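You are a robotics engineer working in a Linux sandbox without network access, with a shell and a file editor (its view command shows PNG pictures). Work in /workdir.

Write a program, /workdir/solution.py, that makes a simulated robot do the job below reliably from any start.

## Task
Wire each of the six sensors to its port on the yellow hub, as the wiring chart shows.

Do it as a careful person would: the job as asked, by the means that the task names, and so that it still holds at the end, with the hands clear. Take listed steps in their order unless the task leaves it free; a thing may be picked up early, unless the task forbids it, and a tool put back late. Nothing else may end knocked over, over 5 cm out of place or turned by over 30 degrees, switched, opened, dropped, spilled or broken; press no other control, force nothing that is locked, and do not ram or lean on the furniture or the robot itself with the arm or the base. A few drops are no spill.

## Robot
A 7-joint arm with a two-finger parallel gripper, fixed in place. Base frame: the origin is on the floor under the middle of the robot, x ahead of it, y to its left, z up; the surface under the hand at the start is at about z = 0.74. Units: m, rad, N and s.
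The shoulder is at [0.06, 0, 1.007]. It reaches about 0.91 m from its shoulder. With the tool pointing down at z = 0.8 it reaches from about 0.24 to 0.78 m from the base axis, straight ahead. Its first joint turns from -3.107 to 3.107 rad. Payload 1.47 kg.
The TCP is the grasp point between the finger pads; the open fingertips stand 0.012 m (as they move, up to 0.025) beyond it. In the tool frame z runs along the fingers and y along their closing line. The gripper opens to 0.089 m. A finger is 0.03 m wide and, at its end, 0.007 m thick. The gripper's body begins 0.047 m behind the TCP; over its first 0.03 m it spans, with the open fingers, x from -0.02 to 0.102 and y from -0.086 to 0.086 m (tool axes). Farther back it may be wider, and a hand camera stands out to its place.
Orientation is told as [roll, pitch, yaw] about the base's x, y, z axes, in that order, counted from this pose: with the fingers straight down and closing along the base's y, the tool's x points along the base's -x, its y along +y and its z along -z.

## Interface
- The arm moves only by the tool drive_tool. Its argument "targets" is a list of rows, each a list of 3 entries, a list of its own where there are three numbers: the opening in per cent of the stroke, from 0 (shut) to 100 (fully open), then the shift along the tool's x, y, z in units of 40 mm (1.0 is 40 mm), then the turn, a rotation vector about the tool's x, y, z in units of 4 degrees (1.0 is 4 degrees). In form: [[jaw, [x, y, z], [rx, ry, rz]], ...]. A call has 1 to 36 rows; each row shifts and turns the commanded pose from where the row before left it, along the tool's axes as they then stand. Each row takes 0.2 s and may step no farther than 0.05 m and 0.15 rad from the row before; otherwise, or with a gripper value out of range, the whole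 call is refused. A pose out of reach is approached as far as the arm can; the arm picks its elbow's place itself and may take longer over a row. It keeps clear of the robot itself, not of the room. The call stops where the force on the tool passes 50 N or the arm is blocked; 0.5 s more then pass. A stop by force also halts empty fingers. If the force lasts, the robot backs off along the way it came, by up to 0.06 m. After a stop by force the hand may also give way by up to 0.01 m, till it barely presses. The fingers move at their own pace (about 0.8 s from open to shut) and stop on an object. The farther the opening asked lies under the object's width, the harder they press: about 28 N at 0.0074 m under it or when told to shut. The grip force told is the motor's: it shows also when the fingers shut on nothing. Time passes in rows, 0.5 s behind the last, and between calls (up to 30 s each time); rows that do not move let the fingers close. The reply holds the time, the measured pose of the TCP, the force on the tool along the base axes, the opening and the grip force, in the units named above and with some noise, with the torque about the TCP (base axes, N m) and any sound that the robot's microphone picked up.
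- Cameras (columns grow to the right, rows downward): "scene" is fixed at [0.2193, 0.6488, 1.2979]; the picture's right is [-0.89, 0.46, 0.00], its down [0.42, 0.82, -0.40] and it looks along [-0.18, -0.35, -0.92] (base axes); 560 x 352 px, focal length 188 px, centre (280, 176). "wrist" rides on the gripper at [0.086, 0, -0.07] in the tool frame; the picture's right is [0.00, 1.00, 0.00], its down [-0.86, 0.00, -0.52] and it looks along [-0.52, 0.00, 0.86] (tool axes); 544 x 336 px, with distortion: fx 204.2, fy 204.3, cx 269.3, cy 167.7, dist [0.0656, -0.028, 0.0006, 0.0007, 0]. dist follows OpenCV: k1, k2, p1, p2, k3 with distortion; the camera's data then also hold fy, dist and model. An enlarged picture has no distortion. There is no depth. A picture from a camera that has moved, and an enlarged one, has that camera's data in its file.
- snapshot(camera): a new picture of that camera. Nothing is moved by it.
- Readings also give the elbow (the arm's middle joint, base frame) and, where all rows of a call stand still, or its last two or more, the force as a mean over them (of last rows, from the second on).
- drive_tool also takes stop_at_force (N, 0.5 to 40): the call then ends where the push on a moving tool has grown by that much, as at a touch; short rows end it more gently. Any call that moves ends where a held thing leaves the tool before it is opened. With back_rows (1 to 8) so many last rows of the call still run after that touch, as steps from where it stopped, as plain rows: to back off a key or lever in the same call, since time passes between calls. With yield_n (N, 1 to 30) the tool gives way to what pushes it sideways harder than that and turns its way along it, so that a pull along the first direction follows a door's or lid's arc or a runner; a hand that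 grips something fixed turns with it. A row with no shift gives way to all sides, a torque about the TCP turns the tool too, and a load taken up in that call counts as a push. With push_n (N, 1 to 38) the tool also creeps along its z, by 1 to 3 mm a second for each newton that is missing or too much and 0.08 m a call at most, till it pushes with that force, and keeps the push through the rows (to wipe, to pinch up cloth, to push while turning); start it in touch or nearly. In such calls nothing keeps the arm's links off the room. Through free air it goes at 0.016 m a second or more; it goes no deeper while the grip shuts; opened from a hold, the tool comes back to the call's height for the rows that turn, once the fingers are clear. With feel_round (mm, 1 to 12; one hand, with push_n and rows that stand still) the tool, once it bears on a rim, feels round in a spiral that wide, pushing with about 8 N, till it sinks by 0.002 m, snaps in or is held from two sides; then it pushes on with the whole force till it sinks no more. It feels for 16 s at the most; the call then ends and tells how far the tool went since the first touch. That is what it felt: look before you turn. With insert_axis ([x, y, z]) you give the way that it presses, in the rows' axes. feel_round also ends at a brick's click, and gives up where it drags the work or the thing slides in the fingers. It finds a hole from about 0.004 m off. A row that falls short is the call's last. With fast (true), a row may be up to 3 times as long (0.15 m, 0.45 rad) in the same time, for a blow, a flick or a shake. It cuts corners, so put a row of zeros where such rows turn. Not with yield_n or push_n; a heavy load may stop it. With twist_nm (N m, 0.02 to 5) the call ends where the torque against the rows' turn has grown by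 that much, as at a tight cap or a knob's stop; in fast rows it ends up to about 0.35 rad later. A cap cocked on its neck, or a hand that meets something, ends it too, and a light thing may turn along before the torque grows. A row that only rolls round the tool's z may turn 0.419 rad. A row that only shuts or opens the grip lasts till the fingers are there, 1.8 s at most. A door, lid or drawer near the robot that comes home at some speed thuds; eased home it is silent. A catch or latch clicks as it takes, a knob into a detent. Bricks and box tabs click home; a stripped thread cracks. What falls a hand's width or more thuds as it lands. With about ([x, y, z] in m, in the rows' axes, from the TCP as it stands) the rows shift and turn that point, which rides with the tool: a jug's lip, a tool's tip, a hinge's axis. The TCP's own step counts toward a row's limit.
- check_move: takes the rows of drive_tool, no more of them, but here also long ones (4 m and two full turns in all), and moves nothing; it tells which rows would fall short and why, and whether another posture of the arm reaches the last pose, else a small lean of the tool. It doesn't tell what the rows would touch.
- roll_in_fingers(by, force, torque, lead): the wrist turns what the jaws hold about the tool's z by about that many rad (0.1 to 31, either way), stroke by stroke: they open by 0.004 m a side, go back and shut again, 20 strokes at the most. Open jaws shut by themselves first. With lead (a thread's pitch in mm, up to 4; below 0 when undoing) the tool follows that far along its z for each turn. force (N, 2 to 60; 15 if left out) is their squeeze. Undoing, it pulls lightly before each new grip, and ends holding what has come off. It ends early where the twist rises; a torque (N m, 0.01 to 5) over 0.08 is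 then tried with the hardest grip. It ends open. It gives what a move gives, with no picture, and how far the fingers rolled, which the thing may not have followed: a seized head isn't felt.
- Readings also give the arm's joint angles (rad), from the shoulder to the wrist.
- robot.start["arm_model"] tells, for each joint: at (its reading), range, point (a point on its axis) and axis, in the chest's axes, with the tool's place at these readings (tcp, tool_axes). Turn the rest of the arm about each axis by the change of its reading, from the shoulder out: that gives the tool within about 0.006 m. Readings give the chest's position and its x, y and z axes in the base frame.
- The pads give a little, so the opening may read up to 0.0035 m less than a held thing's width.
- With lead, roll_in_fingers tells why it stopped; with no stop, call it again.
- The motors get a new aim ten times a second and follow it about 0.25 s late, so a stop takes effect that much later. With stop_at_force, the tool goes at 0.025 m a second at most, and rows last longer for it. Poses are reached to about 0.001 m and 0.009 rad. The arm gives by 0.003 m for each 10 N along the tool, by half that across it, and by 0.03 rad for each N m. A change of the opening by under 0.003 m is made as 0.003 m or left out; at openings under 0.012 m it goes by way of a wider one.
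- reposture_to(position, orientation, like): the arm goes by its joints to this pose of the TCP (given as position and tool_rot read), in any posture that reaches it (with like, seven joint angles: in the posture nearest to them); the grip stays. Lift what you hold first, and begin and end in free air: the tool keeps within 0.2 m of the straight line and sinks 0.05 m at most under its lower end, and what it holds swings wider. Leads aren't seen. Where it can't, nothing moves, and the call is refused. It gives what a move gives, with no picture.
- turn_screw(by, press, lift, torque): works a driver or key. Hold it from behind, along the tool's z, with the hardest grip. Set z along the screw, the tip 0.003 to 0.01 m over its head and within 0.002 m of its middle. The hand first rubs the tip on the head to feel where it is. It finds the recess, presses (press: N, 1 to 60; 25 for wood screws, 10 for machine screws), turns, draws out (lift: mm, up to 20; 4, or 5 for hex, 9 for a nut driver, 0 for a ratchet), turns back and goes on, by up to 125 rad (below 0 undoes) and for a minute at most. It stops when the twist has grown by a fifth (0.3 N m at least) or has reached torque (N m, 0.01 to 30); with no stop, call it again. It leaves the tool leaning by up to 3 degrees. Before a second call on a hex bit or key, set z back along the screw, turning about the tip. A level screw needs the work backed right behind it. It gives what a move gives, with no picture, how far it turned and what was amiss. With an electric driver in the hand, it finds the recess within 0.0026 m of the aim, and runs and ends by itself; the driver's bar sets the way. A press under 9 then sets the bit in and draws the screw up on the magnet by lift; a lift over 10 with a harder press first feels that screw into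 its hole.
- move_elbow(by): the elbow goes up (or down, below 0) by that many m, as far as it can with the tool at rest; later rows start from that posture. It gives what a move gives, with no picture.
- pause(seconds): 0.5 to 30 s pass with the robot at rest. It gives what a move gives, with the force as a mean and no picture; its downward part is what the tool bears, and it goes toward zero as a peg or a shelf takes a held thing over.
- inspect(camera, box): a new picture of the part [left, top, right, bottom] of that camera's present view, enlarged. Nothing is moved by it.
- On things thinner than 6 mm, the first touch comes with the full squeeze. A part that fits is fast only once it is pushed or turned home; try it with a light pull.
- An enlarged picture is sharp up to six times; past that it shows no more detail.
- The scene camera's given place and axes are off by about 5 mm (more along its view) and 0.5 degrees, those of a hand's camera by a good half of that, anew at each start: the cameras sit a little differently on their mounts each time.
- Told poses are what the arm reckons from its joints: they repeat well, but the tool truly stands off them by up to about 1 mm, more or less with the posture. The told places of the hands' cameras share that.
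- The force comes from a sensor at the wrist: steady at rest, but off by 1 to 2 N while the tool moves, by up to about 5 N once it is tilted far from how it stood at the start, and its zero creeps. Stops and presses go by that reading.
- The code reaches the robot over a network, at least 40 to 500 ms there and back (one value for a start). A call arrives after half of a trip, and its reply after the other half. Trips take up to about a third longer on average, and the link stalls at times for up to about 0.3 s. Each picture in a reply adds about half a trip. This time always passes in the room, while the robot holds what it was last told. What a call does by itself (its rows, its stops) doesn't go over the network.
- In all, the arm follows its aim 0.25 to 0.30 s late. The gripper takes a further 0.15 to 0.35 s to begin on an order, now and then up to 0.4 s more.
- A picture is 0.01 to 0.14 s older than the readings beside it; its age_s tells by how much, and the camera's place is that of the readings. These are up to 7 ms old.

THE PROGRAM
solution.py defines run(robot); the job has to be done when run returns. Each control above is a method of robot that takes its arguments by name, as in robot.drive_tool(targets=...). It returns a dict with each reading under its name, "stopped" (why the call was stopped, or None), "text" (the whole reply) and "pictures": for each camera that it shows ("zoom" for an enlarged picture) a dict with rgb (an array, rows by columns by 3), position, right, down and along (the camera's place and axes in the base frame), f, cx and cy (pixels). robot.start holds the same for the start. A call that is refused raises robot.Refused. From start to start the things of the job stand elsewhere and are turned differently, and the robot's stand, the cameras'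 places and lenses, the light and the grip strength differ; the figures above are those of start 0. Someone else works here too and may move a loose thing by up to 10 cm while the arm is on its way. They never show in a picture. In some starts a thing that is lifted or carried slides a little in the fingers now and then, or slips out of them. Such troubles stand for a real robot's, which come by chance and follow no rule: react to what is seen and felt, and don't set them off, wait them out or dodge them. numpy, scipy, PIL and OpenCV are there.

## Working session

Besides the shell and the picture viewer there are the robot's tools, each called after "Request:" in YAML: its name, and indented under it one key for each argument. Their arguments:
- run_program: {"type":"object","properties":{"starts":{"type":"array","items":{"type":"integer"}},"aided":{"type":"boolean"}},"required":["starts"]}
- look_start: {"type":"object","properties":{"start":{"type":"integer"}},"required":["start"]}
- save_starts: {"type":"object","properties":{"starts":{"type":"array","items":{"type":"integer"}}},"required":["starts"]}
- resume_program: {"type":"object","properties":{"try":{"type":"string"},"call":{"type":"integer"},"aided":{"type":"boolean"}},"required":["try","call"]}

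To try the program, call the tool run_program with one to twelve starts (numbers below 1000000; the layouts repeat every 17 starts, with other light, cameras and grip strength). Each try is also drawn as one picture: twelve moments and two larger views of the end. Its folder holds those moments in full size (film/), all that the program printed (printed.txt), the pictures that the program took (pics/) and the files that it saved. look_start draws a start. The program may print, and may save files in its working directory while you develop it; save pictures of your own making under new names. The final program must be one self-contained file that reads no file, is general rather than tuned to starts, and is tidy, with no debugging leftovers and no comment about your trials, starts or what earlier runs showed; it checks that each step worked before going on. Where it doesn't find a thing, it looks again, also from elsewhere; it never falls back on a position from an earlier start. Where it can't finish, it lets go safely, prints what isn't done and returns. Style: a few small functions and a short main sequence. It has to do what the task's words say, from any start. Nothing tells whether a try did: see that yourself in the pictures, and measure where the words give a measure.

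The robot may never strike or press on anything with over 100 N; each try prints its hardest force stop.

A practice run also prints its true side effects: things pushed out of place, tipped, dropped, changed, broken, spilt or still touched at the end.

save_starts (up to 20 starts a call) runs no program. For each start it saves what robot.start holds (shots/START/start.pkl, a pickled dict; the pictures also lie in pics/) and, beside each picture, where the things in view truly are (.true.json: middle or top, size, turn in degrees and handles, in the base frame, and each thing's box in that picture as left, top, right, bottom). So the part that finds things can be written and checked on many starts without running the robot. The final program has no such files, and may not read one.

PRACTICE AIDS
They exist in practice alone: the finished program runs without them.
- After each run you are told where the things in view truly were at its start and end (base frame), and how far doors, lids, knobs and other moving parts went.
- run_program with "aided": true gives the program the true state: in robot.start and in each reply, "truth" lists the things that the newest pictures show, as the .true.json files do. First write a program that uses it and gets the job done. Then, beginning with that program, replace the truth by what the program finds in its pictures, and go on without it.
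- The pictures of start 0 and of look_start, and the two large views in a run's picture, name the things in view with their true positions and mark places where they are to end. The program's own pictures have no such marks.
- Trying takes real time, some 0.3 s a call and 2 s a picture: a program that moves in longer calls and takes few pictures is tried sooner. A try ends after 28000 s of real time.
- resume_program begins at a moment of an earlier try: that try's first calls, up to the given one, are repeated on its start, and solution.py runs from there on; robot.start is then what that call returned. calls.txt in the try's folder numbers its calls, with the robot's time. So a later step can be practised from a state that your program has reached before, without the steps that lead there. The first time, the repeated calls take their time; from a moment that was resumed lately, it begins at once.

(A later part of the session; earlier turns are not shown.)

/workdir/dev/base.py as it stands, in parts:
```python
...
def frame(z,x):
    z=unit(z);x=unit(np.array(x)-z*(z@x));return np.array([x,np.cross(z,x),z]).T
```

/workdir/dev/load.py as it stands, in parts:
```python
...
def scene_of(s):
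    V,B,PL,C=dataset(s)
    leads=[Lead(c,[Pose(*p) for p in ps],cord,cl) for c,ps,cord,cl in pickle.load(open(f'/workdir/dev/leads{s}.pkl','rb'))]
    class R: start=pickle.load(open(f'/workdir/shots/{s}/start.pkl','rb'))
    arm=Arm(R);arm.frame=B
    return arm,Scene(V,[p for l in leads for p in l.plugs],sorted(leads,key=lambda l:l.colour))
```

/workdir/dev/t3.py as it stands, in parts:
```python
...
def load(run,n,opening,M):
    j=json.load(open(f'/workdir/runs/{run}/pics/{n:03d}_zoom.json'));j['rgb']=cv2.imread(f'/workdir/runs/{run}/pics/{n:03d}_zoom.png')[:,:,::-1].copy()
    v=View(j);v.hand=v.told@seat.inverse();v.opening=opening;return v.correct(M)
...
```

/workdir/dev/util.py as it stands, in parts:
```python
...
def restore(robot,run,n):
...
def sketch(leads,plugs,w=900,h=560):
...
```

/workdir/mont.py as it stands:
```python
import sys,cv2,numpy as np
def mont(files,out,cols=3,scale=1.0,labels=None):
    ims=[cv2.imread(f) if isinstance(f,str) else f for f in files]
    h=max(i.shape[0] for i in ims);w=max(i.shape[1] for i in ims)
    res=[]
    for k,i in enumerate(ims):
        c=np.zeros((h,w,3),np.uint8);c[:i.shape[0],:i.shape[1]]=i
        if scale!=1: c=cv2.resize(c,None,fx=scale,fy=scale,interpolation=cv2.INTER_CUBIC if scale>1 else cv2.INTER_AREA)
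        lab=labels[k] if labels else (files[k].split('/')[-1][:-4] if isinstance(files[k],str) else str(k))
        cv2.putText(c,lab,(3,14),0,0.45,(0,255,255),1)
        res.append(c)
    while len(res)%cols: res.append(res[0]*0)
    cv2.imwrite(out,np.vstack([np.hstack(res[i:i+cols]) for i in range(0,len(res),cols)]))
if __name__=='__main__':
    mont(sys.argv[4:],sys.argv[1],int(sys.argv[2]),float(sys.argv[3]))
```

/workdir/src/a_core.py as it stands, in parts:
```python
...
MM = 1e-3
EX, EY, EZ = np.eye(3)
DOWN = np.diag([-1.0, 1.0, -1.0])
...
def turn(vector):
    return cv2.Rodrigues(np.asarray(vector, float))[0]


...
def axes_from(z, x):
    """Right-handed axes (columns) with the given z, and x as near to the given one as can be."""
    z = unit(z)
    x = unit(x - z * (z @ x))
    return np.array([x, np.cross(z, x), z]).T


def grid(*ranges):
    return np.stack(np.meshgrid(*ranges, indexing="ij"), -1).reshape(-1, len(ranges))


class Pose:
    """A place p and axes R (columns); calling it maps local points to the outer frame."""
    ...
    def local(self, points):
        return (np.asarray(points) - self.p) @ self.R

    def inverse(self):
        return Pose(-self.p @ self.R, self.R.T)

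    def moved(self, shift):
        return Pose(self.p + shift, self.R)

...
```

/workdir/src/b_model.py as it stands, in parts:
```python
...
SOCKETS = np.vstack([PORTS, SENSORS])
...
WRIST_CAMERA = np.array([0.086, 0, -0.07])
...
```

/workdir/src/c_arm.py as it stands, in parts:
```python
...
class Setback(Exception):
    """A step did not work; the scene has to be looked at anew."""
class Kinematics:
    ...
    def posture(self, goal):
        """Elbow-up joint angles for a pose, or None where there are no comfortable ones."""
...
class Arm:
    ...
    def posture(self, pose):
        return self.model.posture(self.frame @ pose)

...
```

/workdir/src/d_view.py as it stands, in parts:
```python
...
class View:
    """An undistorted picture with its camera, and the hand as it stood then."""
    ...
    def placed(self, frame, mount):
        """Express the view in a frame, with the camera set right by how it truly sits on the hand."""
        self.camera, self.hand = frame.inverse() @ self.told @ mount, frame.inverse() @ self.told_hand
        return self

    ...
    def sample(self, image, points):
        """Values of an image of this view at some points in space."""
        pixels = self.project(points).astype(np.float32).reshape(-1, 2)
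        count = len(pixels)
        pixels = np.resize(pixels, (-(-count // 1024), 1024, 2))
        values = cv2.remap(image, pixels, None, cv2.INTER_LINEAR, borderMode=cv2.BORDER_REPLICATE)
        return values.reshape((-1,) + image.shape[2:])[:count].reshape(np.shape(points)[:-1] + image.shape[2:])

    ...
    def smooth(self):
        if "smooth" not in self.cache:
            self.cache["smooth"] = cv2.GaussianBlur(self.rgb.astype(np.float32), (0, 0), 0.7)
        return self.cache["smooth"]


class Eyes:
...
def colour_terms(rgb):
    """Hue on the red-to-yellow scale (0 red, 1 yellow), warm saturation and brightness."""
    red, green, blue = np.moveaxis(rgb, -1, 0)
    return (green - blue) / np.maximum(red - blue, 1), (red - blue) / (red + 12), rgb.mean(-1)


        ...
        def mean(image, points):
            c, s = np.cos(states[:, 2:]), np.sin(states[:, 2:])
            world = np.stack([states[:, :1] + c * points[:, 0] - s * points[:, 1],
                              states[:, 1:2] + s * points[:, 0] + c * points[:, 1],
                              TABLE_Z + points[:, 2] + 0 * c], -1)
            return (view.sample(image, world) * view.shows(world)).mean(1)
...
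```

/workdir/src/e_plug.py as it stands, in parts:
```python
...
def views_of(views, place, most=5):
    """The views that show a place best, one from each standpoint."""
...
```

View /workdir/v/chart.png

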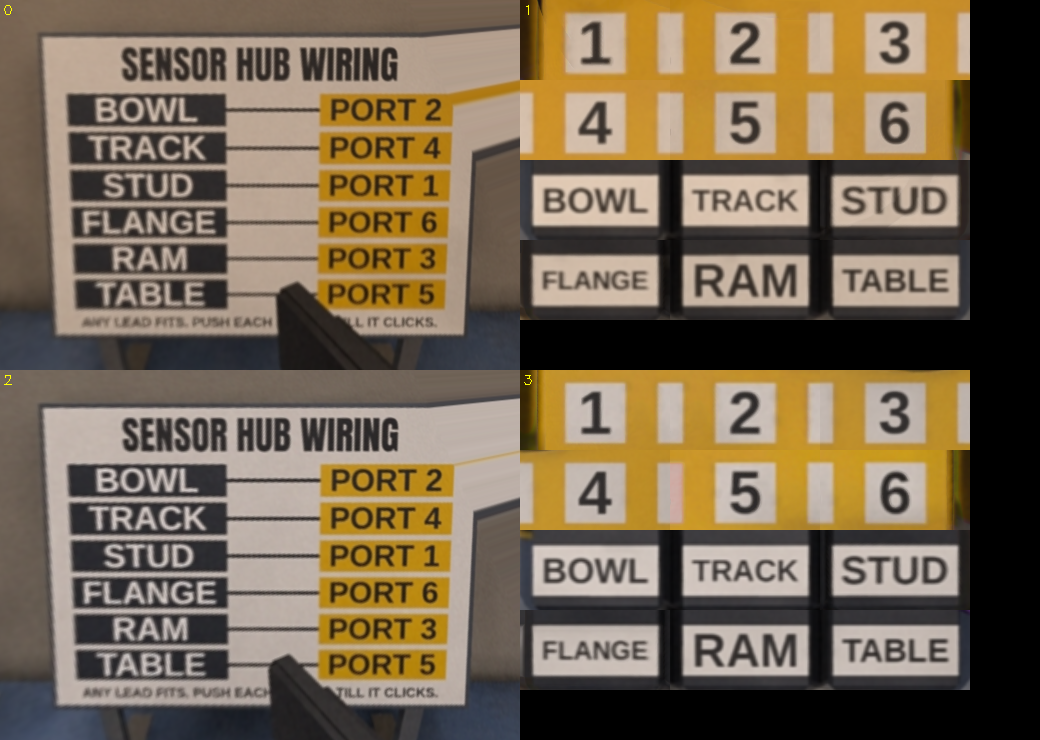

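```bash
cd /workdir && cat > src/i_chart.py <<'E'


# ---------------------------------------------------------------- reading the chart

CHART = Pose([0.29, 0, 0.12], axes_from([0.907, 0, -0.421], -EY))
LABEL = Pose([-0.029, 0, 0], axes_from(-EZ, -EY))


def flat_picture(view, plane, across, down):
    """A piece of a plane as if seen square on."""
    return view.sample(view.smooth(), plane(grid(down, across, [0])[:, [1, 0, 2]] * MM).reshape(len(down), len(across), 3))


def chart_boxes(mask):
    """Left, top, width and height of the chart's boxes in a mask."""
    solid = np.zeros(mask.shape, np.uint8)
    mask = cv2.morphologyEx(mask.astype(np.uint8), cv2.MORPH_OPEN, np.ones((2, 2)))
    for contour in cv2.findContours(mask, cv2.RETR_LIST, cv2.CHAIN_APPROX_NONE)[0]:
        if cv2.boundingRect(contour)[3] < 50:
            cv2.drawContours(solid, [contour], 0, 1, -1)
    solid = cv2.morphologyEx(solid | mask, cv2.MORPH_OPEN, np.ones((9, 9)))
    stats = cv2.connectedComponentsWithStats(solid)[2][1:]
    return [box for *box, area in stats if 90 < box[2] < 200 and 20 < box[3] < 45 and area > 0.75 * box[2] * box[3]]


def lettering(ink, last=False):
    """The letters in a patch where ink is high, cut out closely; or the last letter alone."""
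    marks = cv2.connectedComponentsWithStats((ink > np.mean(np.percentile(ink, [10, 97]))).astype(np.uint8))[2][1:, :4]
    marks[:, 2:] += marks[:, :2]
    marks = marks[(marks[:, 3] - marks[:, 1] > 0.4 * len(ink)) & (marks[:, 0] > 0) & (marks[:, 2] < ink.shape[1])]
    if not len(marks):
        raise Setback("a box of the chart shows no letters")
    marks = marks[[marks[:, 2].argmax()]] if last else marks
    (left, top), (right, bottom) = np.maximum(marks[:, :2].min(0) - 1, 0), marks[:, 2:].max(0) + 1
    return ink[top:bottom, left:right]


def likeness(letters, label):
    """How well some letters match a label at their best size."""
    best = -1.0
    for height, stretch in grid(np.arange(18, 56, 1.5), [0.9, 1, 1.1]):
        size = round(height * stretch * letters.shape[1] / letters.shape[0]), round(height)
        if size[0] <= label.shape[1] and max(size[0] / label.shape[1], size[1] / label.shape[0]) > 0.6:
            best = max(best, cv2.matchTemplate(label, cv2.resize(letters, size), cv2.TM_CCOEFF_NORMED).max())
    return best


def matches(scores, least):
    rows, columns = linear_sum_assignment(-np.array(scores))
    if np.sort(np.array(scores)[rows, columns])[1] < least:
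        raise Setback("the chart is not clear")
    return columns


def read_chart(chart_view, board_views):
    """Pairs of a sensor's socket and a port, by matching the chart's lettering with the labels on the board."""
    rgb = flat_picture(chart_view, CHART, np.arange(-260, 260), np.arange(-340, 30))
    hue, warm, _ = colour_terms(rgb)
    red = rgb[..., 0] / np.percentile(rgb[60:-60, 60:-60, 0], 80)
    names, ports = chart_boxes(red < 0.55), chart_boxes((hue > 0.45) & (warm > 0.5))
    if len(names) != 6 or len(ports) != 6:
        raise Setback("the chart's rows are not all seen")
    labels = []
    for k, socket in enumerate(SOCKETS):
        plane, half = LABEL.moved(socket), 13 if k < 6 else 26
        patches = [flat_picture(view, plane, np.arange(-half, half, 0.4), np.arange(-12, 12, 0.4))[..., 0]
                   for view in views_of(board_views, plane.p + EZ * MM)]
        labels.append(-np.median(patches, 0))
    words = [lettering(red[y + 2:y + h - 1, x + 3:x + w - 3]) for x, y, w, h in names]
    digits = [lettering(-red[y + 1:y + h - 1, x + 3:x + w - 3], last=True) for x, y, w, h in ports]
    sensor = 6 + matches([[likeness(word, label) for label in labels[6:]] for word in words], 0.6)
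    port = matches([[likeness(digit, label) for label in labels[:6]] for digit in digits], 0.6)
    darkest = cv2.erode(red, np.ones((5, 1)))
    lines = [[np.linspace([y + h / 2, x + w], [v + d / 2, u], 40).astype(int) for u, v, _, d in ports] for x, y, w, h in names]
    joined = matches([[np.mean(darkest[tuple(line.T)] < 0.8) for line in row] for row in lines], 0.7)
    return sorted(zip(sensor.tolist(), port[joined].tolist()))
E
cat > dev/t17.py <<'E'
exec(open('/workdir/dev/load.py').read());exec(open('/workdir/dev/util.py').read())
_m=matches
def matches(s,l):
    s=np.array(s);c=_m(s,-1);o=s.copy();o[range(6),c]=-1;print('  ',s[range(6),c].round(2),o.max(1).round(2));return c
for run,n in (('015_start3',44),('015_start5',46)):
    b,sc=restore(None,run,n)
    C=[View(p,Pose(*h),o).placed(b.arm.frame,b.eyes.mount) for p,h,o in pickle.load(open(f'/workdir/runs/{run}/chart.pkl','rb'))]
    t=time.time()
    try: print(read_chart(C[0],sc.views),time.time()-t)
    except Setback as e: print(e)
for s in range(17):
    arm,_=scene_of(s);R=DOWN@turn(EY*-.54)
    print(s,[int(arm.posture(Pose(np.array([x,0,z])-R@WRIST_CAMERA,R)) is not None) for x,z in((.02,.45),(.05,.42),(.02,.4),(.05,.5),(-.02,.42))],end='')
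E
python3 dev/t17.py
```

```text
the chart's rows are not all seen
the chart's rows are not all seen
0 [1, 1, 1, 0, 1]1 [1, 1, 1, 0, 1]2 [1, 1, 1, 1, 1]3 [1, 1, 1, 0, 1]4 [1, 0, 1, 0, 1]5 [1, 1, 1, 1, 1]6 [1, 1, 1, 1, 1]7 [1, 1, 1, 1, 1]8 [1, 1, 1, 1, 1]9 [1, 1, 1, 1, 1]10 [1, 1, 1, 1, 1]11 [1, 1, 1, 1, 1]12 [1, 1, 1, 1, 1]13 [1, 1, 1, 1, 1]14 [1, 1, 1, 0, 1]15 [1, 1, 1, 1, 1]16 [1, 1, 1, 1, 1]
```

```bash
cd /workdir && cat > dev/t18.py <<'E'
exec(open('/workdir/dev/load.py').read());exec(open('/workdir/dev/util.py').read())
ims=[];lab=[]
for s in range(17):
    arm,sc=scene_of(s)
    ims.append(sketch(sc.leads,sc.plugs)[:420]);lab.append('%d sh %s'%(s,arm.frame.inverse()([.06,0,0])[:2].round(2)))
mont(ims,'v/lay.png',3,.66,lab)
print(pickle.load(open('/workdir/shots/0/start.pkl','rb'))['arm_model']['range'])
E
python3 dev/t18.py
```

```text
[[-3.05433, 3.05433], [-2.02458, 2.05949], [-3.05433, 3.05433], [-0.05236, 3.15905], [-3.05433, 3.05433], [-1.65806, 3.10669], [-3.05433, 3.05433]]
```

View /workdir/v/lay.png

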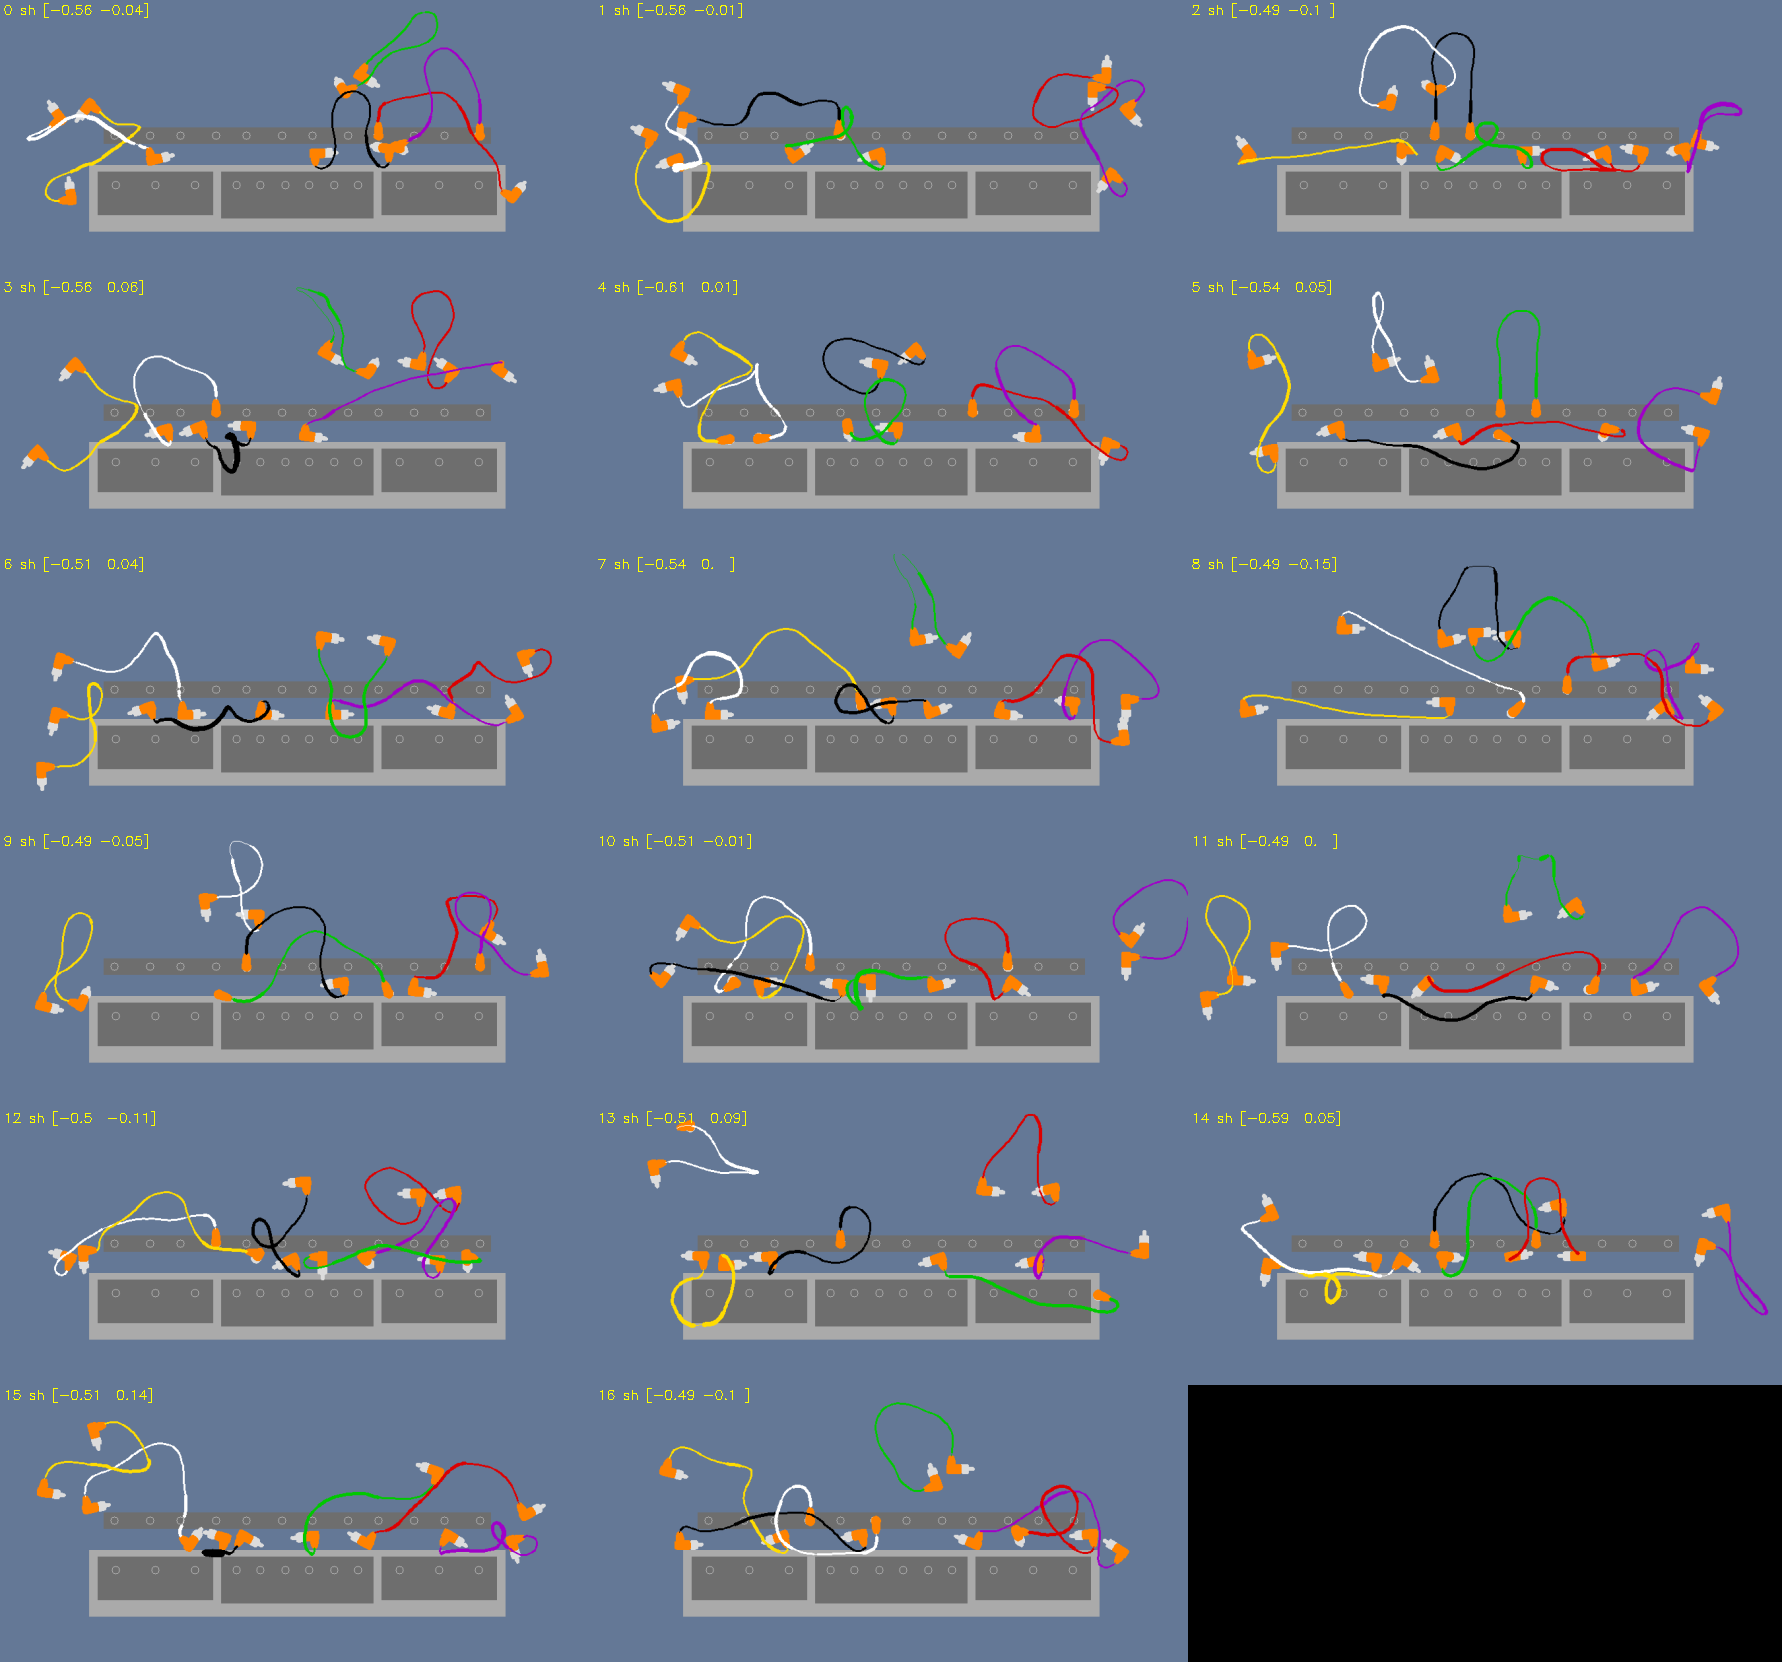

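```bash
cd /workdir && for d in runs/013_start0 runs/013_start4 runs/013_start8 runs/014_start9 runs/014_start16 runs/015_start3 runs/015_start5; do echo $d $(ls -la --time-style=+%T $d | awk 'NR>3{print $7,$6}' | tr '\n' ' '); tail -1 $d/calls.txt; tail -2 $d/printed.txt | cut -c1-150; done; du -sh runs; df -h /workdir | tail -1
```

```text
runs/013_start0 calls.txt 00:00:00 film 04:46:04 film.png 00:00:00 log.pkl 04:45:59 pics 04:45:55 printed.txt 04:45:59 solution.py 04:45:18
42 46.5 s inspect
0.25 12 24 19 [-0.1 -0.1  0.2  0.   0.  -0.   0.   0.1  0.2]
runs/013_start4 calls.txt 00:00:00 film 04:46:07 film.png 00:00:00 log.pkl 04:46:01 pics 04:45:56 printed.txt 04:46:01 solution.py 04:45:19
42 46.9 s inspect
0.24 12 24 20 [-0.4 -0.3 -0.2 -0.2 -0.1 -0.1 -0.3 -0.1 -0. ]
runs/013_start8 calls.txt 00:00:00 film 04:46:24 film.png 00:00:00 log.pkl 04:46:19 pics 04:46:16 printed.txt 04:46:19 solution.py 04:45:42
42 43.0 s inspect
0.22 12 21 18 [0.1 0.2 0.3 0.2 0.2 0.2 0.1 0.1 0.6]
runs/014_start9 calls.txt 00:00:00 film 04:48:14 film.png 00:00:00 log.pkl 04:48:08 pics 04:48:05 printed.txt 04:48:08 solution.py 04:47:22
42 70.6 s inspect
0.28 12 38 23 [0.1 0.2 0.2 0.2 0.2 0.1 0.1 0.1 0.4]
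runs/014_start16 calls.txt 00:00:00 film 04:48:02 film.png 00:00:00 log.pkl 04:47:56 pics 04:47:52 printed.txt 04:47:56 solution.py 04:47:18
42 47.3 s inspect
0.19 12 25 19 [-0.4 -0.3 -0.1 -0.2 -0.3 -0.3 -0.3 -0.3  0. ]
runs/015_start3 calls.txt 00:00:00 chart.pkl 05:17:03 film 05:17:18 film.png 00:00:00 log.txt 05:17:13 pics 05:17:03 printed.txt 05:17:13 sk0044.png 05:17:13 solution.py 05:16:19 st0044.pkl 05:17:13
44 55.5 s move_elbow
44 56 40 13 12 p2:0.88 g2:0.83 r2:0.80 y2:0.76 w2:0.67 b2:0.51
runs/015_start5 calls.txt 00:00:00 chart.pkl 05:17:02 film 05:17:17 film.png 00:00:00 log.txt 05:17:12 pics 05:17:02 printed.txt 05:17:12 sk0046.png 05:17:12 solution.py 05:16:17 st0046.pkl 05:17:12
46 56.3 s move_elbow
46 56 41 13 12 g2:0.87 p2:0.81 r2:0.84 w2:0.76 y2:0.78 b2:0.73
859M	runs
/dev/vda        252G  2.3G   79G   3% /
```

```bash
cd /workdir && ls runs/016_start3/film | head -20; cat > dev/t19.py <<'E'
exec(open('/workdir/dev/load.py').read())
for s in range(17):
    arm,_=scene_of(s);st=pickle.load(open(f'/workdir/shots/{s}/start.pkl','rb'))
    print(s,arm.frame.local(st['pictures']['scene']['position']).round(2),end='; ')
E
python3 dev/t19.py; python3 -c "
import cv2
im=cv2.imread('/workdir/runs/016_start3/film.png');print(im.shape);cv2.imwrite('/workdir/v/f.png',cv2.resize(im,None,fx=.7,fy=.7,interpolation=cv2.INTER_AREA))"
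```

```text
00_0s.png
01_5s.png
02_20s.png
03_26s.png
04_37s.png
05_44s.png
06_56s.png
07_61s.png
08_74s.png
09_85s.png
10_99s.png
11_101s.png
0 [0.01 0.3  0.56]; 1 [ 0.04 -0.12  0.71]; 2 [-0.15  0.4   0.71]; 3 [0.02 0.4  0.55]; 4 [0.09 0.23 0.71]; 5 [-0.2  -0.45  0.71]; 6 [ 0.06 -0.3   0.71]; 7 [-0.2  -0.5   0.55]; 8 [-0.15 -0.65  0.71]; 9 [-0.15  0.6   0.55]; 10 [ 0.07 -0.35  0.71]; 11 [-0.15  0.65  0.71]; 12 [ 0.06 -0.45  0.72]; 13 [ 0.07 -0.25  0.71]; 14 [-0.25  0.55  0.71]; 15 [0.09 0.03 0.71]; 16 [-0.15  0.4   0.71]; (1000, 1280, 3)
```

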